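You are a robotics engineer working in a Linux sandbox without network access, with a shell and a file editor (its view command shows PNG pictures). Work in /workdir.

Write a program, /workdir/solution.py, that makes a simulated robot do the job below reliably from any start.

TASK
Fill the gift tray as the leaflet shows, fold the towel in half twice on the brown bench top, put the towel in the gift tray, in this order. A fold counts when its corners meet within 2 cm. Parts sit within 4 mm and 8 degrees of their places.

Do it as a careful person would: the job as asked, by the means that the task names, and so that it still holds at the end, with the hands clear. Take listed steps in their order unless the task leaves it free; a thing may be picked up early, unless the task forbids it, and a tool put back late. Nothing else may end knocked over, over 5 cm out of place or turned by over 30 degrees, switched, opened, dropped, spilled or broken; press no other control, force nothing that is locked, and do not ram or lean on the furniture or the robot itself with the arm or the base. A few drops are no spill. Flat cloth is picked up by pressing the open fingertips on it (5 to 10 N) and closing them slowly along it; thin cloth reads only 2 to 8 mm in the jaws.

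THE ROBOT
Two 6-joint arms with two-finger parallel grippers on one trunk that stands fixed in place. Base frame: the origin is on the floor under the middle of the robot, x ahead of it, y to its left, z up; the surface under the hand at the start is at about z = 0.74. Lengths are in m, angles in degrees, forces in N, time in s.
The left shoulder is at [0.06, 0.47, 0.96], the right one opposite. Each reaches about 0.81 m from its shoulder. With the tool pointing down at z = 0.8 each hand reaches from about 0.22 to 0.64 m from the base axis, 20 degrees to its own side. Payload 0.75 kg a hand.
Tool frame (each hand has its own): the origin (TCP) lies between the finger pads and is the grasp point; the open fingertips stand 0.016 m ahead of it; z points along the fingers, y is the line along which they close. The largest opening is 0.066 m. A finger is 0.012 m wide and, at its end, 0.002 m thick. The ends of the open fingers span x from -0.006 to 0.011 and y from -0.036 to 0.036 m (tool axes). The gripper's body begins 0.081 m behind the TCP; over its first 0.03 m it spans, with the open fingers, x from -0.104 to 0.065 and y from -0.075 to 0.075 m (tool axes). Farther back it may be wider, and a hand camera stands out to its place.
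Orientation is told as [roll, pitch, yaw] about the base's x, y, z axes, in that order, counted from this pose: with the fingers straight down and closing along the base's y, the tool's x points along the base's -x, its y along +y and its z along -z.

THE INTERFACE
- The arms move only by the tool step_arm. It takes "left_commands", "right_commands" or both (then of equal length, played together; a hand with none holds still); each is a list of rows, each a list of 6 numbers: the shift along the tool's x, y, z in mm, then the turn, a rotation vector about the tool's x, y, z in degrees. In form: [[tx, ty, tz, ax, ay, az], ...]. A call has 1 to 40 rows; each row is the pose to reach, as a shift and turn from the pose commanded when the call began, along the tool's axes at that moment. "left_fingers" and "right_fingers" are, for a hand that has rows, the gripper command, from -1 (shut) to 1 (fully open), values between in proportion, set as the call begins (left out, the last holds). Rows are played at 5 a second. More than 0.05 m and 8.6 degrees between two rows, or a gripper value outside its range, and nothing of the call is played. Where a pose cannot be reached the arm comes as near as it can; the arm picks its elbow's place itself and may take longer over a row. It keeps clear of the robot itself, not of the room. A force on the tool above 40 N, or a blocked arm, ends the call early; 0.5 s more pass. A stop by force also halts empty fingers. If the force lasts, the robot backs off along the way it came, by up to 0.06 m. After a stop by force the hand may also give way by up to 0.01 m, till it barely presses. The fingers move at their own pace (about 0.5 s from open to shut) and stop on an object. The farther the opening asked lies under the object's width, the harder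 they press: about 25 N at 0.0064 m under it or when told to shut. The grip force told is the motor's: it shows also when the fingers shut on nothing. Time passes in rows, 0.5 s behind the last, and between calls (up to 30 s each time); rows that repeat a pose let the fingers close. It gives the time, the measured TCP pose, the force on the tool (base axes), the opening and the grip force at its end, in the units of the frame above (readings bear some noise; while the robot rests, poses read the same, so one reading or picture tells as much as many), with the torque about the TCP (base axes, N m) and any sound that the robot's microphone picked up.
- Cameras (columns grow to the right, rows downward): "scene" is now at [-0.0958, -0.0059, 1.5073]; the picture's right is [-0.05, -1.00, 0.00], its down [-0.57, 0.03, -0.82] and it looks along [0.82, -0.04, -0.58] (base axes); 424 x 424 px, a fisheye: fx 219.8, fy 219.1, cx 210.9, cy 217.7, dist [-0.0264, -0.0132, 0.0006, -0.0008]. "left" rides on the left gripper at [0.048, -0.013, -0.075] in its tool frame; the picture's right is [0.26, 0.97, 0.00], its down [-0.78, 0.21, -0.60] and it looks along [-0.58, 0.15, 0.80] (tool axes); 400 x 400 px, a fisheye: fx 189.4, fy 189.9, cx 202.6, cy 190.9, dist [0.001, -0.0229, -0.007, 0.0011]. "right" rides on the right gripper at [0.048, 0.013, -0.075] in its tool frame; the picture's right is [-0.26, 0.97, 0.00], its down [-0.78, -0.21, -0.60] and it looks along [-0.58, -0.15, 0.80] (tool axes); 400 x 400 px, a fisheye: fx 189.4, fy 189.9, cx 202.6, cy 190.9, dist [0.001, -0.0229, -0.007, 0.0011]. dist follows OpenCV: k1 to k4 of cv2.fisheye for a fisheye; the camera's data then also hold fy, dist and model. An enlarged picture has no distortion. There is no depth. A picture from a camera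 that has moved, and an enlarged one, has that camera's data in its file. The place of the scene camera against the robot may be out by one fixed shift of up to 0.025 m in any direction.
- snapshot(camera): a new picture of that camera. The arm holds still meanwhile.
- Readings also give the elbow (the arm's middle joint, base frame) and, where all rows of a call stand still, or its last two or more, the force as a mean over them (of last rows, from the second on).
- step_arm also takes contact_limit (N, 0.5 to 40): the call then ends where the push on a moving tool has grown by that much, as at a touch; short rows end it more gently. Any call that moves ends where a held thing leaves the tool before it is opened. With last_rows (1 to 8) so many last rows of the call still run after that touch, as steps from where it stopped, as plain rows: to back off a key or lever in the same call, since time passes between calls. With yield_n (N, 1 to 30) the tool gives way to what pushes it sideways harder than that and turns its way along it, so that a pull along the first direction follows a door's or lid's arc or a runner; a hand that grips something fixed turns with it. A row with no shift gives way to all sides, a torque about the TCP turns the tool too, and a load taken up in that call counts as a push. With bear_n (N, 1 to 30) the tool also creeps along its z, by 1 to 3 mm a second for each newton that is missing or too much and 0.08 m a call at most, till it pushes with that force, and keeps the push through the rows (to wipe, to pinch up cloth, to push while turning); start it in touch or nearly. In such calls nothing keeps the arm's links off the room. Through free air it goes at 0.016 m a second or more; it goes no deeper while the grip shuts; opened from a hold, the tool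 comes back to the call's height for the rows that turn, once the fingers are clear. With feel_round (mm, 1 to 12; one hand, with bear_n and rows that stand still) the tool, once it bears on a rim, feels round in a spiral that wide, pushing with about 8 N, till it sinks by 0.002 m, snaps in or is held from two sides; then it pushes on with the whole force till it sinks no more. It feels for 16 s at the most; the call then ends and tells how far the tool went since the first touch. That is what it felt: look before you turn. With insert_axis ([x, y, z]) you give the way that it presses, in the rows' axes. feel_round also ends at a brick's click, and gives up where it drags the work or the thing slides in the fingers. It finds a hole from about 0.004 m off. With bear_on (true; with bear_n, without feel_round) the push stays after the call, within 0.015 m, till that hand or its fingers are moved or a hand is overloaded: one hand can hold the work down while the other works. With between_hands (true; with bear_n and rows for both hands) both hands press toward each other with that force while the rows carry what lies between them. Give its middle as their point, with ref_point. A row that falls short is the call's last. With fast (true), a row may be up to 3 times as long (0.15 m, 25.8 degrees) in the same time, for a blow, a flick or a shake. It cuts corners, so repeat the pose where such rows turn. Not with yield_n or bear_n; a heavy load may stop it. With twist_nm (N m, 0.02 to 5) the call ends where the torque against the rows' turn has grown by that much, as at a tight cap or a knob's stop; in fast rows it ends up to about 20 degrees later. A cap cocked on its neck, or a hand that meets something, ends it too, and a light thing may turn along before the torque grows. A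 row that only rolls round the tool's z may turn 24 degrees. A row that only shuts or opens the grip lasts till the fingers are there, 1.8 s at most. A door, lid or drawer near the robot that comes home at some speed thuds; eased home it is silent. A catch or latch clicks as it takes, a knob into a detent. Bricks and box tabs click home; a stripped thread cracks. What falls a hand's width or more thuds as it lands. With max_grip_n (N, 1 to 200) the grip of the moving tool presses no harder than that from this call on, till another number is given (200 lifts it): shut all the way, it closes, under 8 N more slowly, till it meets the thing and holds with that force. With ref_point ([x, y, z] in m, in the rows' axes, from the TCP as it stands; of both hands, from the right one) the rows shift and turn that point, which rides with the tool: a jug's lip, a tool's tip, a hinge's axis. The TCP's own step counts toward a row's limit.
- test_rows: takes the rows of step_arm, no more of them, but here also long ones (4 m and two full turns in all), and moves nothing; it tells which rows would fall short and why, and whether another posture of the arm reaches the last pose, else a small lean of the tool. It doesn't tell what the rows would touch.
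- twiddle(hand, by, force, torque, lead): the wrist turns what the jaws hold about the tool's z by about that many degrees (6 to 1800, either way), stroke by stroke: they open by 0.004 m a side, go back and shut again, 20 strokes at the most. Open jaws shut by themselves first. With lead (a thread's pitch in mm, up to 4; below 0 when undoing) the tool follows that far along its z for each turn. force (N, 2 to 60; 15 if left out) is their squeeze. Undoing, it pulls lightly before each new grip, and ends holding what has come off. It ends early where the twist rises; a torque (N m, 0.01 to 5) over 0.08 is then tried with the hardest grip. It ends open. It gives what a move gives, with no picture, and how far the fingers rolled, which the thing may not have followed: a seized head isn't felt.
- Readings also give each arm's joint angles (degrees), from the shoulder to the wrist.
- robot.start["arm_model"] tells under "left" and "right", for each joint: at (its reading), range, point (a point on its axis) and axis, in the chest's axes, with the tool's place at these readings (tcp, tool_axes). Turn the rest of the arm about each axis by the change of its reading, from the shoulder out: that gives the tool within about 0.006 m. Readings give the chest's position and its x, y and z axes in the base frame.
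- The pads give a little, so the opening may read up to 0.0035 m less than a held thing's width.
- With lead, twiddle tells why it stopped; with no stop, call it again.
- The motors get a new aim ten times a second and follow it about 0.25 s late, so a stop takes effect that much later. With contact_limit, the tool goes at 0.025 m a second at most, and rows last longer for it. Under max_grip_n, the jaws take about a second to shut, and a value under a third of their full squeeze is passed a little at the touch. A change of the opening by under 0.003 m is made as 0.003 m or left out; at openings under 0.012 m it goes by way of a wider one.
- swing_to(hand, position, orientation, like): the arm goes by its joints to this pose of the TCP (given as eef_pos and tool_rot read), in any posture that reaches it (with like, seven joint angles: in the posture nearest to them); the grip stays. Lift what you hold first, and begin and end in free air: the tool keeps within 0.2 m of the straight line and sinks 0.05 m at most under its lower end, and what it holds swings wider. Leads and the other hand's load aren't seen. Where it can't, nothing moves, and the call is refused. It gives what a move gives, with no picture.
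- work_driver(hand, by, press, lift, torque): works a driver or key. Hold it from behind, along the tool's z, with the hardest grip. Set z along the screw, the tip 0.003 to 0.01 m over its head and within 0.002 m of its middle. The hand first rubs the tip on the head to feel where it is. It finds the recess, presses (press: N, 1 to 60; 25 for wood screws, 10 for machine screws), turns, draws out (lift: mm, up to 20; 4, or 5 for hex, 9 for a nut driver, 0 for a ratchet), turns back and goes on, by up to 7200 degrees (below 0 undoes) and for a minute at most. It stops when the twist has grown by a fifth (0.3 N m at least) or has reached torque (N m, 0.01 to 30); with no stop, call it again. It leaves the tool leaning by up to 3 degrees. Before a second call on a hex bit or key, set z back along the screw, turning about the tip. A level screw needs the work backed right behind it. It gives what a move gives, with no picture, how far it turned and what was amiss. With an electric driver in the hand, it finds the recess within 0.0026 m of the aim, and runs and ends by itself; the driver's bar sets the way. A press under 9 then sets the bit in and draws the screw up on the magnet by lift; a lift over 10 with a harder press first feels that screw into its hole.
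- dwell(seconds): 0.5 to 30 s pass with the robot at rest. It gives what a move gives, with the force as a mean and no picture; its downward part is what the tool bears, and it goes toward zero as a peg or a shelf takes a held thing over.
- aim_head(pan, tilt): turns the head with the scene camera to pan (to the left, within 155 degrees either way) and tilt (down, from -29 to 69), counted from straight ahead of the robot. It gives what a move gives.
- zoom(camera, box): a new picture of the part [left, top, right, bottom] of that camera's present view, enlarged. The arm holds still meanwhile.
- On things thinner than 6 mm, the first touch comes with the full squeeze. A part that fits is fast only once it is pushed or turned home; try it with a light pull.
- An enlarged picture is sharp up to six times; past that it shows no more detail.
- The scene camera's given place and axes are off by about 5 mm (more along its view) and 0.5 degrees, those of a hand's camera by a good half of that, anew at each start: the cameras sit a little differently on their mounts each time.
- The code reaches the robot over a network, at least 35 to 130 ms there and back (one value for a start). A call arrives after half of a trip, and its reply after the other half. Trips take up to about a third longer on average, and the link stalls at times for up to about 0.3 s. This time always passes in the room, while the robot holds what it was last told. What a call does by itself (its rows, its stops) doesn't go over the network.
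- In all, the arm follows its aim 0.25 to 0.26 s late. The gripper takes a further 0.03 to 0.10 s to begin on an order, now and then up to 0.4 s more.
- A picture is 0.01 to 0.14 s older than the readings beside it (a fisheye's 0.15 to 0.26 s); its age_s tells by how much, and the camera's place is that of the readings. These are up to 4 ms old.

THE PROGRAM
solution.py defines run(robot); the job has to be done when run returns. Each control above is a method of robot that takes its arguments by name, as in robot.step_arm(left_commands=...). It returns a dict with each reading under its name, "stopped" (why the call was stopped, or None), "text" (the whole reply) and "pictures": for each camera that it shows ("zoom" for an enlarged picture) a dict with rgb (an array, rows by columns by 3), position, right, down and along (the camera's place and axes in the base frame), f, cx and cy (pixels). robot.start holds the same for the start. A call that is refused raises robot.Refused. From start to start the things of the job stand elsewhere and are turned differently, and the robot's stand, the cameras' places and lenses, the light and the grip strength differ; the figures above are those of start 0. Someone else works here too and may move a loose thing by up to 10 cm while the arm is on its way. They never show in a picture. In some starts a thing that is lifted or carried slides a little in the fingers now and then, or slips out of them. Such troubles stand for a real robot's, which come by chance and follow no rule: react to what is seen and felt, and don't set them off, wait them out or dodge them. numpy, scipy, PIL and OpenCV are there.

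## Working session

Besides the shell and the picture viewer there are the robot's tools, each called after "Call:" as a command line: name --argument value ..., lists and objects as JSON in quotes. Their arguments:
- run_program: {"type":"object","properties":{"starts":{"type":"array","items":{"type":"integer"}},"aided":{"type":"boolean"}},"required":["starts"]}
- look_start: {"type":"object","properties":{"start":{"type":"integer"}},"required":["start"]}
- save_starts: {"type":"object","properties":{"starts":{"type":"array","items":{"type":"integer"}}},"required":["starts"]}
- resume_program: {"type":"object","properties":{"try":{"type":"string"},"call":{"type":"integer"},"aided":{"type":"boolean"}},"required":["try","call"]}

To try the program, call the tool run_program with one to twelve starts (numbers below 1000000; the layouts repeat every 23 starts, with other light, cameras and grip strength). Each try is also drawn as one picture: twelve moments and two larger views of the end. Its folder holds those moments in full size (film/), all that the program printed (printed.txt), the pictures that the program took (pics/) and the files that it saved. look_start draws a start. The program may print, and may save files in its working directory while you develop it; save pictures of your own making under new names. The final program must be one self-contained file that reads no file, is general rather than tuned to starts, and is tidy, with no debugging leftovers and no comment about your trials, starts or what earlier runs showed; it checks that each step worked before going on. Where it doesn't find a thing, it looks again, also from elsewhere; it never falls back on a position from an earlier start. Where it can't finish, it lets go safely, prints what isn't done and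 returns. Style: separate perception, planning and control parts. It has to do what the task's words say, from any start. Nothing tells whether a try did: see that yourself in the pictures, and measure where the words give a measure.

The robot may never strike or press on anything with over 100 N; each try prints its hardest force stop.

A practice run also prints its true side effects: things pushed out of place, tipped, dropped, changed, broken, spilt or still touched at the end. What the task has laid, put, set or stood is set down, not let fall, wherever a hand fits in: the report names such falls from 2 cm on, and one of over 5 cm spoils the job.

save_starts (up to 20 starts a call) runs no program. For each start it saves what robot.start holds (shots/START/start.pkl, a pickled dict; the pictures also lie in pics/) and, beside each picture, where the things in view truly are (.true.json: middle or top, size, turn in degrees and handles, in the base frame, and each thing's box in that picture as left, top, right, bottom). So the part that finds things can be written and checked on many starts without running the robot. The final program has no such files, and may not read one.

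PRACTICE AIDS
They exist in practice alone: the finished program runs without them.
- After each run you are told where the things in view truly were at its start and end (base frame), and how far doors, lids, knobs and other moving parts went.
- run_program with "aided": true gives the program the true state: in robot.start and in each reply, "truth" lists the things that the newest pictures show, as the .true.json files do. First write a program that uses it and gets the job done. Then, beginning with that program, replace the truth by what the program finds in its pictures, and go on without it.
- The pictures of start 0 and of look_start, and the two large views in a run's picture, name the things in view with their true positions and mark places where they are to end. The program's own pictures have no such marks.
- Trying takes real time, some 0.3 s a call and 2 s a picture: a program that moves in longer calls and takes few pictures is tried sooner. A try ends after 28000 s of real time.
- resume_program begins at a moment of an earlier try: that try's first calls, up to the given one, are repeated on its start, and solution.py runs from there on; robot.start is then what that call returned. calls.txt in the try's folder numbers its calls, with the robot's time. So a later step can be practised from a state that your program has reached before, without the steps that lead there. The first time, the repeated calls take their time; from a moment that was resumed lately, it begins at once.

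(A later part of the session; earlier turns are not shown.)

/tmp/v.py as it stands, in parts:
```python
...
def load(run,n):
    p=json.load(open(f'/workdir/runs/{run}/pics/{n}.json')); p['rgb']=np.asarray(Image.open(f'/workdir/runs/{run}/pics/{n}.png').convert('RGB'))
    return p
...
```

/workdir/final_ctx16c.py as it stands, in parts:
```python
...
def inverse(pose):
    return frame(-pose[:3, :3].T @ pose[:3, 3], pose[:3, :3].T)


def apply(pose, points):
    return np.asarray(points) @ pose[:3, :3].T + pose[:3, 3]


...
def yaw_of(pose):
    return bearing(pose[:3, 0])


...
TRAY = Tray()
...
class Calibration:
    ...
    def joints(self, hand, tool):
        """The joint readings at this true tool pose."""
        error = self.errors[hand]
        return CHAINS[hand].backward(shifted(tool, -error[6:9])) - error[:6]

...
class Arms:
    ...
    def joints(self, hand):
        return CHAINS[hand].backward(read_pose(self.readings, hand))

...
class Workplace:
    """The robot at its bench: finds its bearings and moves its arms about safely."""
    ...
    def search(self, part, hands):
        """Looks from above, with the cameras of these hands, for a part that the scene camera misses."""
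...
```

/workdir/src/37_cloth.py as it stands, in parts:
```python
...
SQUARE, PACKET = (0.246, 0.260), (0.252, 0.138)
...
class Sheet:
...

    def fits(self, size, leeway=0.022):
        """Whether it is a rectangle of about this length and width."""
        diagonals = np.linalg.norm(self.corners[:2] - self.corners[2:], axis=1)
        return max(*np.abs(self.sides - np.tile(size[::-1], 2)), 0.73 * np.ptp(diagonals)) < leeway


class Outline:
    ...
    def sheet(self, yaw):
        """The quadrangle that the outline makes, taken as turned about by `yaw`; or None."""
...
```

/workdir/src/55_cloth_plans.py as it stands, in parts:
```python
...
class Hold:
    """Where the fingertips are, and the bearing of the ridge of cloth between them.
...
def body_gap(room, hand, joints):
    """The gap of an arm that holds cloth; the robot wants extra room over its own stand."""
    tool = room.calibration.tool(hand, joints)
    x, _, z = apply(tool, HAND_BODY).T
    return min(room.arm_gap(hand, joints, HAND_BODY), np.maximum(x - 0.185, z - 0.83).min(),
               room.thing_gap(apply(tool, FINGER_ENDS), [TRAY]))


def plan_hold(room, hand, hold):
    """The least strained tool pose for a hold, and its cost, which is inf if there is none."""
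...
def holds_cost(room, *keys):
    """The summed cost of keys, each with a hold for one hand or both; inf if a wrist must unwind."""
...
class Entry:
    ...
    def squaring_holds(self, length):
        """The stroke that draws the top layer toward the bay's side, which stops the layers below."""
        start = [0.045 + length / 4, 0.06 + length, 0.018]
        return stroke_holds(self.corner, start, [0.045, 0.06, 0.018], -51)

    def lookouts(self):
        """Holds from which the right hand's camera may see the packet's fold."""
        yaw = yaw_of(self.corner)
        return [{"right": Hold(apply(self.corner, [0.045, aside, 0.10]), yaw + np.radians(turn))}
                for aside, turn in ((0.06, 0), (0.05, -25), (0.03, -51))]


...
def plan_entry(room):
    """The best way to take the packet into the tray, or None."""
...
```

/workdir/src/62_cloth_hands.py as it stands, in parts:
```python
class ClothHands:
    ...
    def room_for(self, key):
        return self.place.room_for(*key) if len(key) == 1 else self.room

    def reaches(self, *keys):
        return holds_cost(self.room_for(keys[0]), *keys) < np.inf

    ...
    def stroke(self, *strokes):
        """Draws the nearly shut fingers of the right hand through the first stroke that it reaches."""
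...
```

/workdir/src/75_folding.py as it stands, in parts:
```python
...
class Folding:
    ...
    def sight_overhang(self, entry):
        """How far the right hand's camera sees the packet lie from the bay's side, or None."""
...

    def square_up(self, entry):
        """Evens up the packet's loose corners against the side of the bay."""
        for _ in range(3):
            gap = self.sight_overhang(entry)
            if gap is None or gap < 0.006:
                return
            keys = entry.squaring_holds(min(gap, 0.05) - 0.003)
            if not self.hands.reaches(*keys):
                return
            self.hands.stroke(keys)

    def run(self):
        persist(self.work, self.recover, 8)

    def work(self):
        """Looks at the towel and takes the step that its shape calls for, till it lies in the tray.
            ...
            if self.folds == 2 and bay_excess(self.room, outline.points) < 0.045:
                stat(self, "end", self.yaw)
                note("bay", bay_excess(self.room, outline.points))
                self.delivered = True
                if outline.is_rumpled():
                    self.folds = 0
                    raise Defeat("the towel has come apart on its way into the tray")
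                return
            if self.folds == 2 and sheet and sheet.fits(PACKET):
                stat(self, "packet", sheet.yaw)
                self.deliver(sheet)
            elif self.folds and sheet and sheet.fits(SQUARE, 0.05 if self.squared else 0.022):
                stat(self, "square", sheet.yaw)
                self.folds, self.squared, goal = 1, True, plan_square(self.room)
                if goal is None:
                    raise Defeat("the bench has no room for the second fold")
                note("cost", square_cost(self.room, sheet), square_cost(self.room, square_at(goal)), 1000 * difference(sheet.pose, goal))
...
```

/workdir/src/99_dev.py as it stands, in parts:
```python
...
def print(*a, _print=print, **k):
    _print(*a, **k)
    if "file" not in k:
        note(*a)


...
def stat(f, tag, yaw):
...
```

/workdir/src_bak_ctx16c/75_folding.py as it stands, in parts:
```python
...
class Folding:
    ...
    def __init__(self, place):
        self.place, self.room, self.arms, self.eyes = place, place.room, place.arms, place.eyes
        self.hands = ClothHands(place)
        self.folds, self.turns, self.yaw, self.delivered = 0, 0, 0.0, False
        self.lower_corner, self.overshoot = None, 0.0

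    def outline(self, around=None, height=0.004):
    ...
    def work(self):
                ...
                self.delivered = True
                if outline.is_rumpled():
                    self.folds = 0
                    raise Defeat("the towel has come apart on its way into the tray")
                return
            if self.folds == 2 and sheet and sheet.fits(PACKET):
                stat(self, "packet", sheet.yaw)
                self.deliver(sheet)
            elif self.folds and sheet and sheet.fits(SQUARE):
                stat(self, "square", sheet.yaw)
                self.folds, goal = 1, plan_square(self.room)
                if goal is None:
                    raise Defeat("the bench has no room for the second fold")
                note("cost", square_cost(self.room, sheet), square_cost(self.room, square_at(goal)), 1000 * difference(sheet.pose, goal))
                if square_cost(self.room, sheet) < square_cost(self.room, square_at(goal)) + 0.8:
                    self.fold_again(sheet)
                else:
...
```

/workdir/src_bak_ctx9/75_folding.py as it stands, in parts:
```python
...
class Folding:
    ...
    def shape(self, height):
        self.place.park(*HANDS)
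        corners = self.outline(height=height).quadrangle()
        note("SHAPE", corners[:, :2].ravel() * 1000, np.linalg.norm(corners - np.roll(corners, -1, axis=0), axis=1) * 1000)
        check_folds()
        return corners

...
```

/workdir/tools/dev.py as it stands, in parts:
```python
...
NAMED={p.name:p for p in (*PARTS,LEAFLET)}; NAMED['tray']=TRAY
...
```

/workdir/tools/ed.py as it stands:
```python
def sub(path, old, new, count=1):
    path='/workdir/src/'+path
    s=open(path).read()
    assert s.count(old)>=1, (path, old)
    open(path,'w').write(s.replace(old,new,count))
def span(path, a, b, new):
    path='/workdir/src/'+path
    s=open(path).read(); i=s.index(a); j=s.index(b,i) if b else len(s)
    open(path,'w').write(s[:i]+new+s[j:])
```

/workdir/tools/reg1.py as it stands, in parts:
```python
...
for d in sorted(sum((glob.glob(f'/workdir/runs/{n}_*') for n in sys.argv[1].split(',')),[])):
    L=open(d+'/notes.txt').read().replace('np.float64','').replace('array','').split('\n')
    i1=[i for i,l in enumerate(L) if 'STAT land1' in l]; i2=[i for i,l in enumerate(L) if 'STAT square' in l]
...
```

View /workdir/view/a.png

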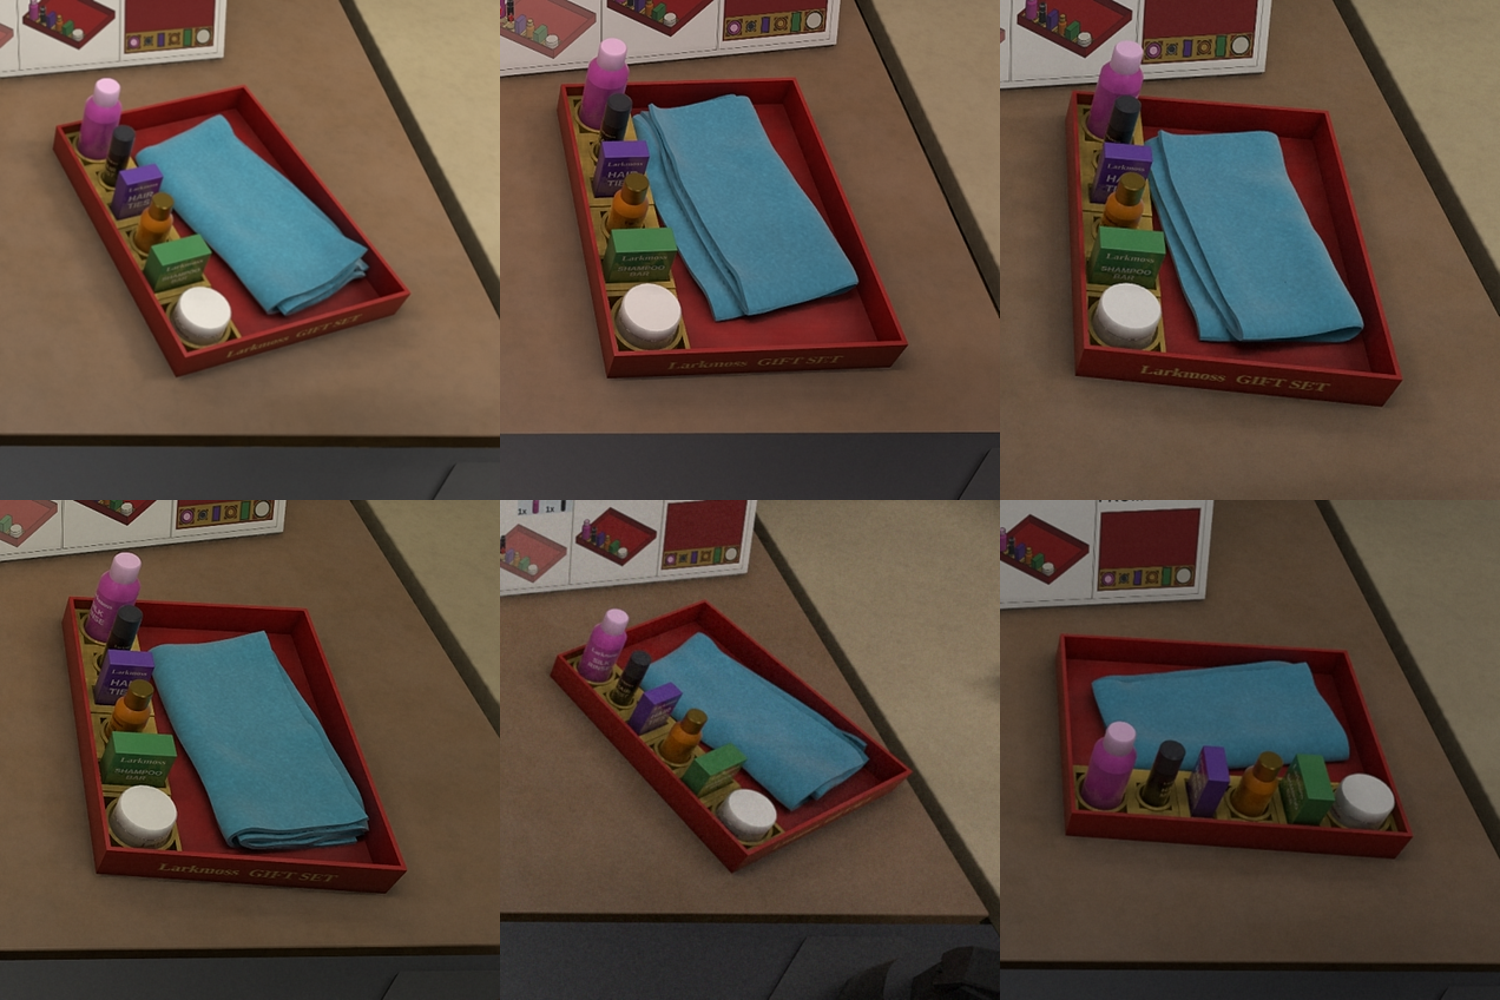

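```bash
cd /workdir; cat > /tmp/t10.py <<'E'
import sys,re,glob,numpy as np
R=[]
for pre in sys.argv[1:]:
  for d in sorted(glob.glob(f'/workdir/runs/{pre}_*')):
    try: L=open(d+'/notes.txt').read().splitlines()
    except: continue
    S={}; n=0
    for l in L:
        m=re.search(r'STAT (\w+) (-?\d+) c2 (\[.*?\]) c1 (\[.*?\]) c3 (\[.*?\]) c4 (\[.*?\]) tips (\[.*\]) (\[[\d., ]*\]) gaps (\[.*\])',l)
        if m: S[m[1]]=[eval(x) for x in m.groups()[1:]]
        m=re.search(r'  fold  (\S+) true (.*)',l)
        if m: n+=1; last=m[2]
    if 'end' not in S: continue
    z=lambda k:[S[k][1][2],S[k][3][2],S[k][4][2],S[k][2][2]]
    print(d[-12:],'free',S['free'][2][2],'packet',S['packet'][2][2],'in',z('in'),'end',z('end'),'looks',n,last)
E
python3 /tmp/t10.py 101 105 107
```

```text
101_start138 free 23 packet 22 in [7, 7, 12, 25] end [7, 7, 12, 36] looks 2 [[0, -2, 36], [1, 7, 7], [-4, 0, 7], [-1, -4, 12]]
101_start139 free 31 packet 29 in [7, 7, 13, 30] end [7, 7, 12, 35] looks 3 [[-8, 2, 35], [-2, 17, 7], [-9, -2, 7], [-8, -2, 12]]
101_start140 free 23 packet 21 in [7, 9, 16, 23] end [12, 9, 16, 37] looks 2 [[-1, -1, 37], [5, 5, 12], [-4, -4, 9], [-2, -5, 16]]
101_start141 free 26 packet 21 in [7, 11, 19, 23] end [7, 10, 20, 25] looks 2 [[2, 8, 25], [13, 6, 7], [12, -2, 10], [5, -3, 20]]
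101_start142 free 33 packet 29 in [7, 12, 20, 30] end [9, 7, 19, 53] looks 2 [[2, 5, 53], [-1, 7, 9], [-9, -2, 7], [-2, -3, 19]]
101_start143 free 22 packet 22 in [7, 7, 19, 24] end [8, 7, 18, 36] looks 2 [[-9, 2, 36], [-10, 6, 8], [-12, -2, 7], [-11, -3, 18]]
101_start144 free 23 packet 23 in [7, 8, 16, 24] end [7, 7, 24, 30] looks 2 [[-5, 3, 30], [-5, 4, 7], [-1, -5, 7], [-3, -5, 24]]
101_start145 free 34 packet 28 in [7, 7, 15, 37] end [7, 7, 16, 29] looks 3 [[-8, 61, 30], [181, 112, 7], [-6, 33, 7], [-8, 24, 16]]
101_start146 free 25 packet 26 in [7, 11, 20, 35] end [7, 11, 20, 36] looks 2 [[5, 11, 36], [3, 3, 7], [-3, 2, 11], [3, -1, 20]]
101_start147 free 27 packet 23 in [7, 9, 22, 30] end [7, 9, 22, 32] looks 2 [[-1, 11, 32], [0, 8, 7], [-1, -1, 9], [-1, -1, 22]]
101_start148 free 21 packet 21 in [7, 10, 20, 25] end [7, 9, 19, 44] looks 2 [[4, 7, 44], [7, 8, 7], [2, -2, 9], [2, -3, 19]]
101_start149 free 25 packet 20 in [7, 9, 19, 23] end [7, 7, 16, 53] looks 2 [[-5, 8, 53], [0, 3, 7], [-3, -4, 7], [-4, -3, 16]]
105_start163 free 29 packet 27 in [7, 13, 10, 27] end [7, 11, 10, 27] looks 2 [[9, -4, 27], [14, 8, 7], [24, -7, 11], [5, -4, 10]]
105_start164 free 38 packet 35 in [7, 7, 20, 26] end [9, 7, 20, 46] looks 2 [[5, 10, 46], [0, 7, 9], [2, -4, 7], [10, -4, 20]]
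105_start165 free 23 packet 21 in [7, 9, 19, 23] end [7, 8, 18, 40] looks 2 [[4, -1, 40], [7, 6, 7], [2, -3, 8], [4, -3, 18]]
105_start166 free 28 packet 23 in [7, 7, 15, 28] end [7, 7, 15, 34] looks 3 [[5, 0, 34], [-2, 6, 7], [4, -5, 7], [6, -6, 15]]
105_start167 free 26 packet 26 in [7, 10, 18, 23] end [7, 7, 17, 23] looks 3 [[-5, 0, 23], [-4, 8, 7], [5, -3, 7], [-8, -4, 17]]
105_start168 free 28 packet 25 in [7, 7, 23, 29] end [7, 7, 24, 30] looks 3 [[-1, 5, 30], [3, 4, 7], [9, -5, 7], [-1, -1, 24]]
105_start169 free 26 packet 25 in [7, 7, 19, 26] end [7, 7, 19, 27] looks 2 [[12, 2, 27], [10, 12, 7], [7, -2, 7], [2, -2, 19]]
105_start170 free 31 packet 30 in [7, 10, 23, 31] end [7, 9, 24, 31] looks 2 [[10, 6, 31], [6, 10, 7], [5, 0, 9], [15, 0, 24]]
105_start171 free 21 packet 21 in [7, 7, 17, 24] end [7, 7, 20, 32] looks 2 [[12, -3, 32], [3, 5, 7], [11, -4, 7], [9, -4, 20]]
105_start172 free 25 packet 23 in [7, 9, 20, 28] end [7, 8, 19, 39] looks 2 [[1, 4, 39], [-1, 2, 7], [0, -4, 8], [1, -4, 19]]
105_start173 free 25 packet 21 in [7, 7, 18, 21] end [7, 7, 20, 27] looks 2 [[1, 4, 27], [9, 12, 7], [6, -4, 7], [6, -4, 20]]
105_start174 free 19 packet 17 in [7, 12, 13, 18] end [7, 12, 13, 18] looks 1 [[4, 15, 18], [12, 3, 7], [24, -4, 12], [12, 4, 13]]
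107_start176 free 30 packet 27 in [7, 15, 18, 32] end [7, 10, 27, 39] looks 2 [[-6, 14, 39], [-4, 3, 7], [5, -1, 10], [-5, 6, 27]]
107_start177 free 28 packet 28 in [7, 7, 21, 31] end [7, 7, 20, 50] looks 2 [[17, 11, 50], [14, 10, 7], [8, 1, 7], [10, 1, 20]]
107_start189 free 32 packet 29 in [7, 9, 16, 31] end [7, 7, 15, 38] looks 2 [[12, 8, 38], [-1, 6, 7], [2, -3, 7], [12, -2, 15]]
107_start190 free 25 packet 24 in [7, 11, 20, 29] end [7, 11, 20, 29] looks 1 [[12, 21, 29], [22, 4, 7], [25, -2, 11], [14, 5, 20]]
107_start191 free 21 packet 20 in [9, 13, 12, 23] end [9, 13, 12, 23] looks 1 [[12, 11, 23], [0, 4, 9], [2, 15, 13], [13, -1, 12]]
107_start192 free 25 packet 17 in [7, 33, 19, 23] end [6, 32, 19, 21] looks 3 [[2, 13, 21], [1, 12, 6], [15, -1, 32], [4, -1, 19]]
107_start193 free 26 packet 26 in [7, 9, 16, 30] end [8, 8, 16, 37] looks 2 [[12, 8, 37], [5, 7, 8], [14, 0, 8], [13, 0, 16]]
107_start194 free 20 packet 23 in [7, 9, 17, 26] end [7, 8, 15, 32] looks 2 [[10, 9, 32], [3, 2, 7], [11, -2, 8], [10, -2, 15]]
```

```bash
cd /workdir; cp src_bak_ctx16c/62_cloth_hands.py src/; cp src_bak_ctx16c/75_folding.py src/; cat > /tmp/e.py <<'E'
exec(open('/workdir/tools/ed.py').read())
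sub('37_cloth.py','def fits(self, size, leeway=0.022):','def fits(self, size, leeway):')
sub('75_folding.py','''        self.lower_corner, self.overshoot = None, 0.0
''','''        self.lower_corner, self.overshoot, self.shape = None, 0.0, None
''')
sub('75_folding.py','''    def run(self):
''','''    def recognise(self, sheet, shape):
        """Whether a sheet has a shape. One that had it before keeps it when a side has been pushed in."""
        if sheet is None or not sheet.fits(shape, 0.045 if shape == self.shape else 0.022):
            return False
        self.shape = shape
        return True

    def run(self):
''')
sub('75_folding.py','''self.folds == 2 and sheet and sheet.fits(PACKET):''','''self.folds == 2 and self.recognise(sheet, PACKET):''')
sub('75_folding.py','''self.folds and sheet and sheet.fits(SQUARE):''','''self.folds and self.recognise(sheet, SQUARE):''')
span('75_folding.py','    def square_up(self','    def recognise','''    def square_up(self, entry):
        """Evens up the packet's loose corners against the side of the bay, and pats them down."""
        for _ in range(3):
            gap = self.sight_overhang(entry)
            if gap is None or gap < 0.006:
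                break
            keys = entry.squaring_holds(min(gap, 0.05) - 0.003)
            if not self.hands.reaches(*keys):
                break
            self.hands.stroke(keys)
        stat(self, "squared", self.yaw)
        with contextlib.suppress(Setback):
            self.hands.stroke(*entry.pats())

''')
sub('55_cloth_plans.py','''    def lookouts(self):''','''    def pats(self):
        """Ways to pat down the top corner, which stroking leaves standing up; the best first."""
        return [[{"right": Hold(apply(self.corner, [0.018, aside, height]), yaw_of(self.corner) + turn)}
                 for height in (0.085, 0.055, 0.022, 0.05, 0.09)]
                for aside, turn in itertools.product((0.018, 0.028), np.radians([-51, -90, -20]))]

    def lookouts(self):''')
E
python3 /tmp/e.py; grep -n "HAND_BODY\s*=" -B3 -A8 src/*.py | cut -c1-150; grep -n "FINGER_ENDS\s*=" src/*.py; grep -n "def arm_gap" -A22 src/50_planning.py
cat > /tmp/p.py <<'E'
exec(open('/workdir/tools/dev.py').read())
from multiprocessing import Pool
def job(d):
    L=pickle.load(open(d+'/log.pkl','rb')); r=L[-1][2]; st=L[0][2]
    st={**st,'pictures':{c:{**p,'rgb':cv2.imdecode(p['rgb'],1)} for c,p in st['pictures'].items()}}
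    class R: start=st; Refused=Exception
    pl=Workplace(R); pl.calibration.errors=r['errors']; pl.room.poses={NAMED[k]:v for k,v in r['room'].items() if k in NAMED}
    pl.arms.readings={**pl.arms.readings,**[x[2] for x in L if 'left_joint angles' in x[2]][-1]}
    pl.room.bench_edge=0.25
    e=plan_entry(pl.room); room=pl.room_for('right')
    if e is None: return d,None
    out=[]
    for keys in e.pats():
        c=holds_cost(room,*keys); p,_=plan_hold(room,'right',keys[2]['right'])
        out.append((round(c,1), None if p is None else (round(np.degrees(np.arccos(-p[2,2]))), round(1000*body_gap(room,'right',room.calibration.joints('right',p))))))
    side=apply(inverse(pl.room.poses[TRAY]),e.corner[:3,3])[0]
    return d[-12:],'insert' if side<0 else 'wall',out
with Pool(8) as P:
    for r in P.imap(job,sorted(glob.glob('/workdir/runs/105_*')+glob.glob('/workdir/runs/107_*'))): print(*r)
E
time python3 /tmp/p.py 2>&1 | sed 's/np.float64//g' | tail -30
```

```text
src/20_models.py-93-                      *(scattered(piece, 0.013) for piece in BODY)])
src/20_models.py-94-
src/20_models.py-95-
src/20_models.py:96:HAND_BODY = np.vstack([scattered(piece, 0.022) for piece in BODY + finger_pieces(0.04)[1::2]])
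src/20_models.py-97-FINGER_ENDS = np.vstack([scattered(piece, 0.015) for piece in finger_pieces(0.04)[::2]])
src/20_models.py-98-
src/20_models.py-99-
src/20_models.py-100-def forearm_points(hand, joints):
src/20_models.py-101-    """Points along the middle of an arm from its elbow to its gripper."""
src/20_models.py-102-    elbow, wrist, tool = CHAINS[hand].links(joints)
src/20_models.py-103-    return np.vstack([between(elbow, wrist, 6), between(wrist, apply(tool, [0.0, 0.0, -0.12]), 3)])
src/20_models.py-104-
src/20_models.py:97:FINGER_ENDS = np.vstack([scattered(piece, 0.015) for piece in finger_pieces(0.04)[::2]])
67:    def arm_gap(self, hand, joints, shape, without=()):
68-        """The gap of an arm whose tool carries the points `shape`."""
69-        return min(self.gap(apply(self.calibration.tool(hand, joints), shape), without),
70-                   self.gap(forearm_points(hand, joints), without) - WRIST_RADIUS)
71-
72-
73-def eased(count):
74-    """Shares of a way for `count` rows that start and end gently."""
75-    share = np.arange(1, count + 1) / count
76-    return share - 0.6 * np.sin(2 * np.pi * share) / (2 * np.pi)
77-
78-
79-def joint_line(hand, start, end, step=ROW_STEP):
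80-    """Rows of joint angles that sweep from one posture to another."""
81-    poses = [CHAINS[hand].forward(start + share * (end - start)) for share in np.linspace(0, 1, 9)]
82-    moves = np.array([difference(b, a) for a, b in itertools.pairwise(poses)])
83-    count = 8 * 1.6 * max(np.linalg.norm(moves[:, :3], axis=1).max() / (1.4 * step),
84-                          np.linalg.norm(moves[:, 3:], axis=1).max() / ROW_TURN)
85-    return [start + share * (end - start) for share in eased(max(1, int(np.ceil(count))))]
86-
87-
88-def pose_line(start, end, step=ROW_STEP):
89-    """Tool poses along the straight line from one to another."""
105_start163 wall [((0.0), (9, 40)), ((0.0), (12, 40)), ((0.0), (9, 40)), ((0.0), (9, 40)), ((0.0), (9, 40)), ((0.0), (9, 40))]
105_start164 wall [((0.0), (9, 40)), ((0.0), (9, 36)), ((0.0), (9, 38)), ((0.0), (6, 40)), ((0.0), (6, 38)), ((0.0), (6, 40))]
105_start165 insert [((0.8), (39, 21)), ((0.1), (21, 24)), ((0.6), (27, 20)), ((0.1), (21, 22)), ((0.0), (18, 24)), ((0.1), (21, 22))]
105_start166 insert [((0.6), (33, 20)), ((0.1), (21, 23)), (inf, (42, 23)), ((0.1), (24, 24)), ((0.2), (24, 20)), (inf, (42, 21))]
105_start167 wall [((0.0), (6, 40)), ((0.0), (6, 40)), ((0.0), (6, 40)), ((0.0), (6, 40)), ((0.0), (6, 40)), ((0.0), (3, 40))]
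105_start168 wall [((0.0), (9, 40)), ((0.0), (9, 40)), ((0.0), (9, 40)), ((0.0), (9, 40)), ((0.0), (9, 40)), ((0.0), (6, 40))]
105_start169 wall [((0.5), (12, 25)), ((0.6), (24, 23)), ((0.1), (12, 23)), ((0.0), (9, 22)), ((0.5), (18, 21)), ((0.0), (0, 24))]
105_start170 wall [((0.0), (0, 40)), ((0.0), (0, 40)), ((0.0), (0, 40)), ((0.0), (0, 40)), ((0.0), (0, 40)), ((0.0), (0, 40))]
105_start171 wall [((0.0), (0, 40)), ((0.0), (0, 40)), ((0.0), (0, 40)), ((0.0), (0, 40)), ((0.0), (0, 40)), ((0.0), (0, 40))]
105_start172 insert [((0.7), (42, 22)), ((0.1), (21, 24)), ((0.7), (21, 19)), ((0.1), (21, 23)), ((0.0), (18, 26)), ((0.1), (18, 21))]
105_start173 insert [((0.8), (33, 20)), ((0.1), (21, 24)), (inf, (42, 23)), ((0.1), (24, 27)), ((0.0), (21, 23)), ((0.1), (21, 23))]
105_start174 insert [((0.6), (39, 22)), ((0.2), (27, 26)), ((0.5), (33, 22)), ((0.3), (27, 20)), ((0.1), (24, 32)), ((0.2), (30, 23))]
107_start176 insert [(inf, (30, 20)), ((0.1), (21, 23)), (inf, (45, 23)), ((0.1), (24, 25)), ((0.2), (21, 19)), (inf, (36, 26))]
107_start177 wall [((0.0), (0, 40)), ((0.0), (0, 40)), ((0.0), (0, 40)), ((0.0), (0, 40)), ((0.0), (0, 40)), ((0.0), (0, 40))]
107_start187 wall [((0.0), (9, 40)), ((0.0), (9, 36)), ((0.0), (9, 38)), ((0.0), (6, 40)), ((0.0), (6, 38)), ((0.0), (6, 40))]
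107_start188 insert [((0.7), (39, 21)), ((0.1), (21, 24)), ((0.6), (27, 20)), ((0.1), (21, 22)), ((0.0), (18, 24)), ((0.1), (21, 22))]
107_start189 insert [((0.6), (33, 20)), ((0.1), (21, 23)), (inf, (42, 23)), ((0.1), (24, 24)), ((0.2), (24, 20)), (inf, (39, 23))]
107_start190 wall [((0.0), (6, 40)), ((0.0), (6, 40)), ((0.0), (6, 40)), ((0.0), (6, 40)), ((0.0), (6, 40)), ((0.0), (6, 40))]
107_start191 wall [((0.0), (9, 40)), ((0.0), (9, 40)), ((0.0), (9, 40)), ((0.0), (9, 40)), ((0.0), (9, 40)), ((0.0), (6, 40))]
107_start192 wall [((0.4), (12, 23)), ((0.7), (24, 22)), ((0.1), (12, 22)), ((0.1), (12, 23)), ((0.5), (21, 25)), ((0.0), (0, 23))]
107_start193 wall [((0.0), (0, 40)), ((0.0), (0, 40)), ((0.0), (0, 40)), ((0.0), (0, 40)), ((0.0), (0, 40)), ((0.0), (0, 40))]
107_start194 wall [((0.0), (0, 40)), ((0.0), (0, 40)), ((0.0), (0, 40)), ((0.0), (0, 40)), ((0.0), (0, 40)), ((0.0), (0, 40))]
real	0m8.501s
user	0m14.547s
sys	0m0.639s
```

```bash
cd /workdir; diff -r src src_bak_ctx16c; cat tools/final.py; ls runs | tail -3
```

```text
diff -r src/37_cloth.py src_bak_ctx16c/37_cloth.py
104c104
<     def fits(self, size, leeway):
---
>     def fits(self, size):
107c107
<         return max(*np.abs(self.sides - np.tile(size[::-1], 2)), 0.73 * np.ptp(diagonals)) < leeway
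---
>         return np.abs(self.sides - np.tile(size[::-1], 2)).max() < 0.022 and np.ptp(diagonals) < 0.03
diff -r src/55_cloth_plans.py src_bak_ctx16c/55_cloth_plans.py
382,387d381
<     def pats(self):
<         """Ways to pat down the top corner, which stroking leaves standing up; the best first."""
<         return [[{"right": Hold(apply(self.corner, [0.018, aside, height]), yaw_of(self.corner) + turn)}
<                  for height in (0.085, 0.055, 0.022, 0.05, 0.09)]
<                 for aside, turn in itertools.product((0.018, 0.028), np.radians([-51, -90, -20]))]
< 
diff -r src/75_folding.py src_bak_ctx16c/75_folding.py
20c20
<         self.lower_corner, self.overshoot, self.shape = None, 0.0, None
---
>         self.lower_corner, self.overshoot = None, 0.0
255c255
<         """Evens up the packet's loose corners against the side of the bay, and pats them down."""
---
>         """Evens up the packet's loose corners against the side of the bay."""
259c259
<                 break
---
>                 return
262c262
<                 break
---
>                 return
264,273d263
<         stat(self, "squared", self.yaw)
<         with contextlib.suppress(Setback):
<             self.hands.stroke(*entry.pats())
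< 
<     def recognise(self, sheet, shape):
<         """Whether a sheet has a shape. One that had it before keeps it when a side has been pushed in."""
<         if sheet is None or not sheet.fits(shape, 0.045 if shape == self.shape else 0.022):
<             return False
<         self.shape = shape
<         return True
293c283
<             if self.folds == 2 and self.recognise(sheet, PACKET):
---
>             if self.folds == 2 and sheet and sheet.fits(PACKET):
296c286
<             elif self.folds and self.recognise(sheet, SQUARE):
---
>             elif self.folds and sheet and sheet.fits(SQUARE):
"""Builds the final solution.py: the sources without their development statements."""
import ast,glob,re,sys
src=''.join(open(f).read() for f in sorted(glob.glob('/workdir/src/*.py')) if f.split('/')[-1][:2] not in('98','99'))
DROP={'note','stat','check','check_seat','check_all','check_towel','check_folds'}
lines=src.split('\n'); gone=set()
for n in ast.walk(ast.parse(src)):
    if isinstance(n,ast.Expr) and isinstance(n.value,ast.Call):
        f=n.value.func
        if isinstance(f,ast.Name) and f.id in DROP or ast.unparse(f).startswith('DEV.'):
            gone|=set(range(n.lineno-1,n.end_lineno))
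out='\n'.join(l for i,l in enumerate(lines) if i not in gone)
ast.parse(out)
assert not re.search(r'\bDEV\b|\btruth\b|traceback|pickle|\bopen\(',out)
open(sys.argv[1] if len(sys.argv)>1 else '/workdir/solution.py','w').write(out)
print(len(out.split('\n')),'lines; longest',max(map(len,out.split('\n'))))
107_start192
107_start193
107_start194
```

```bash
cd /workdir; cat > /tmp/e.py <<'E'
exec(open('/workdir/tools/ed.py').read())
sub('55_cloth_plans.py','itertools.product((0.018, 0.028), np.radians([-51, -90, -20]))','itertools.product((0.02, 0.03), np.radians([-90, -51]))')
E
python3 /tmp/e.py; python3 tools/final.py; python3 tools/lint.py; python3 -c "import solution"; cp solution.py final_ctx17a.py; cp -r src src_bak_ctx17a; diff final_ctx16c.py solution.py | grep -c '^[<>]'
```

```text
3121 lines; longest 110
unused globals ['Chain', 'run']
unused methods []
unread attributes set()
unread class constants set()
31
```

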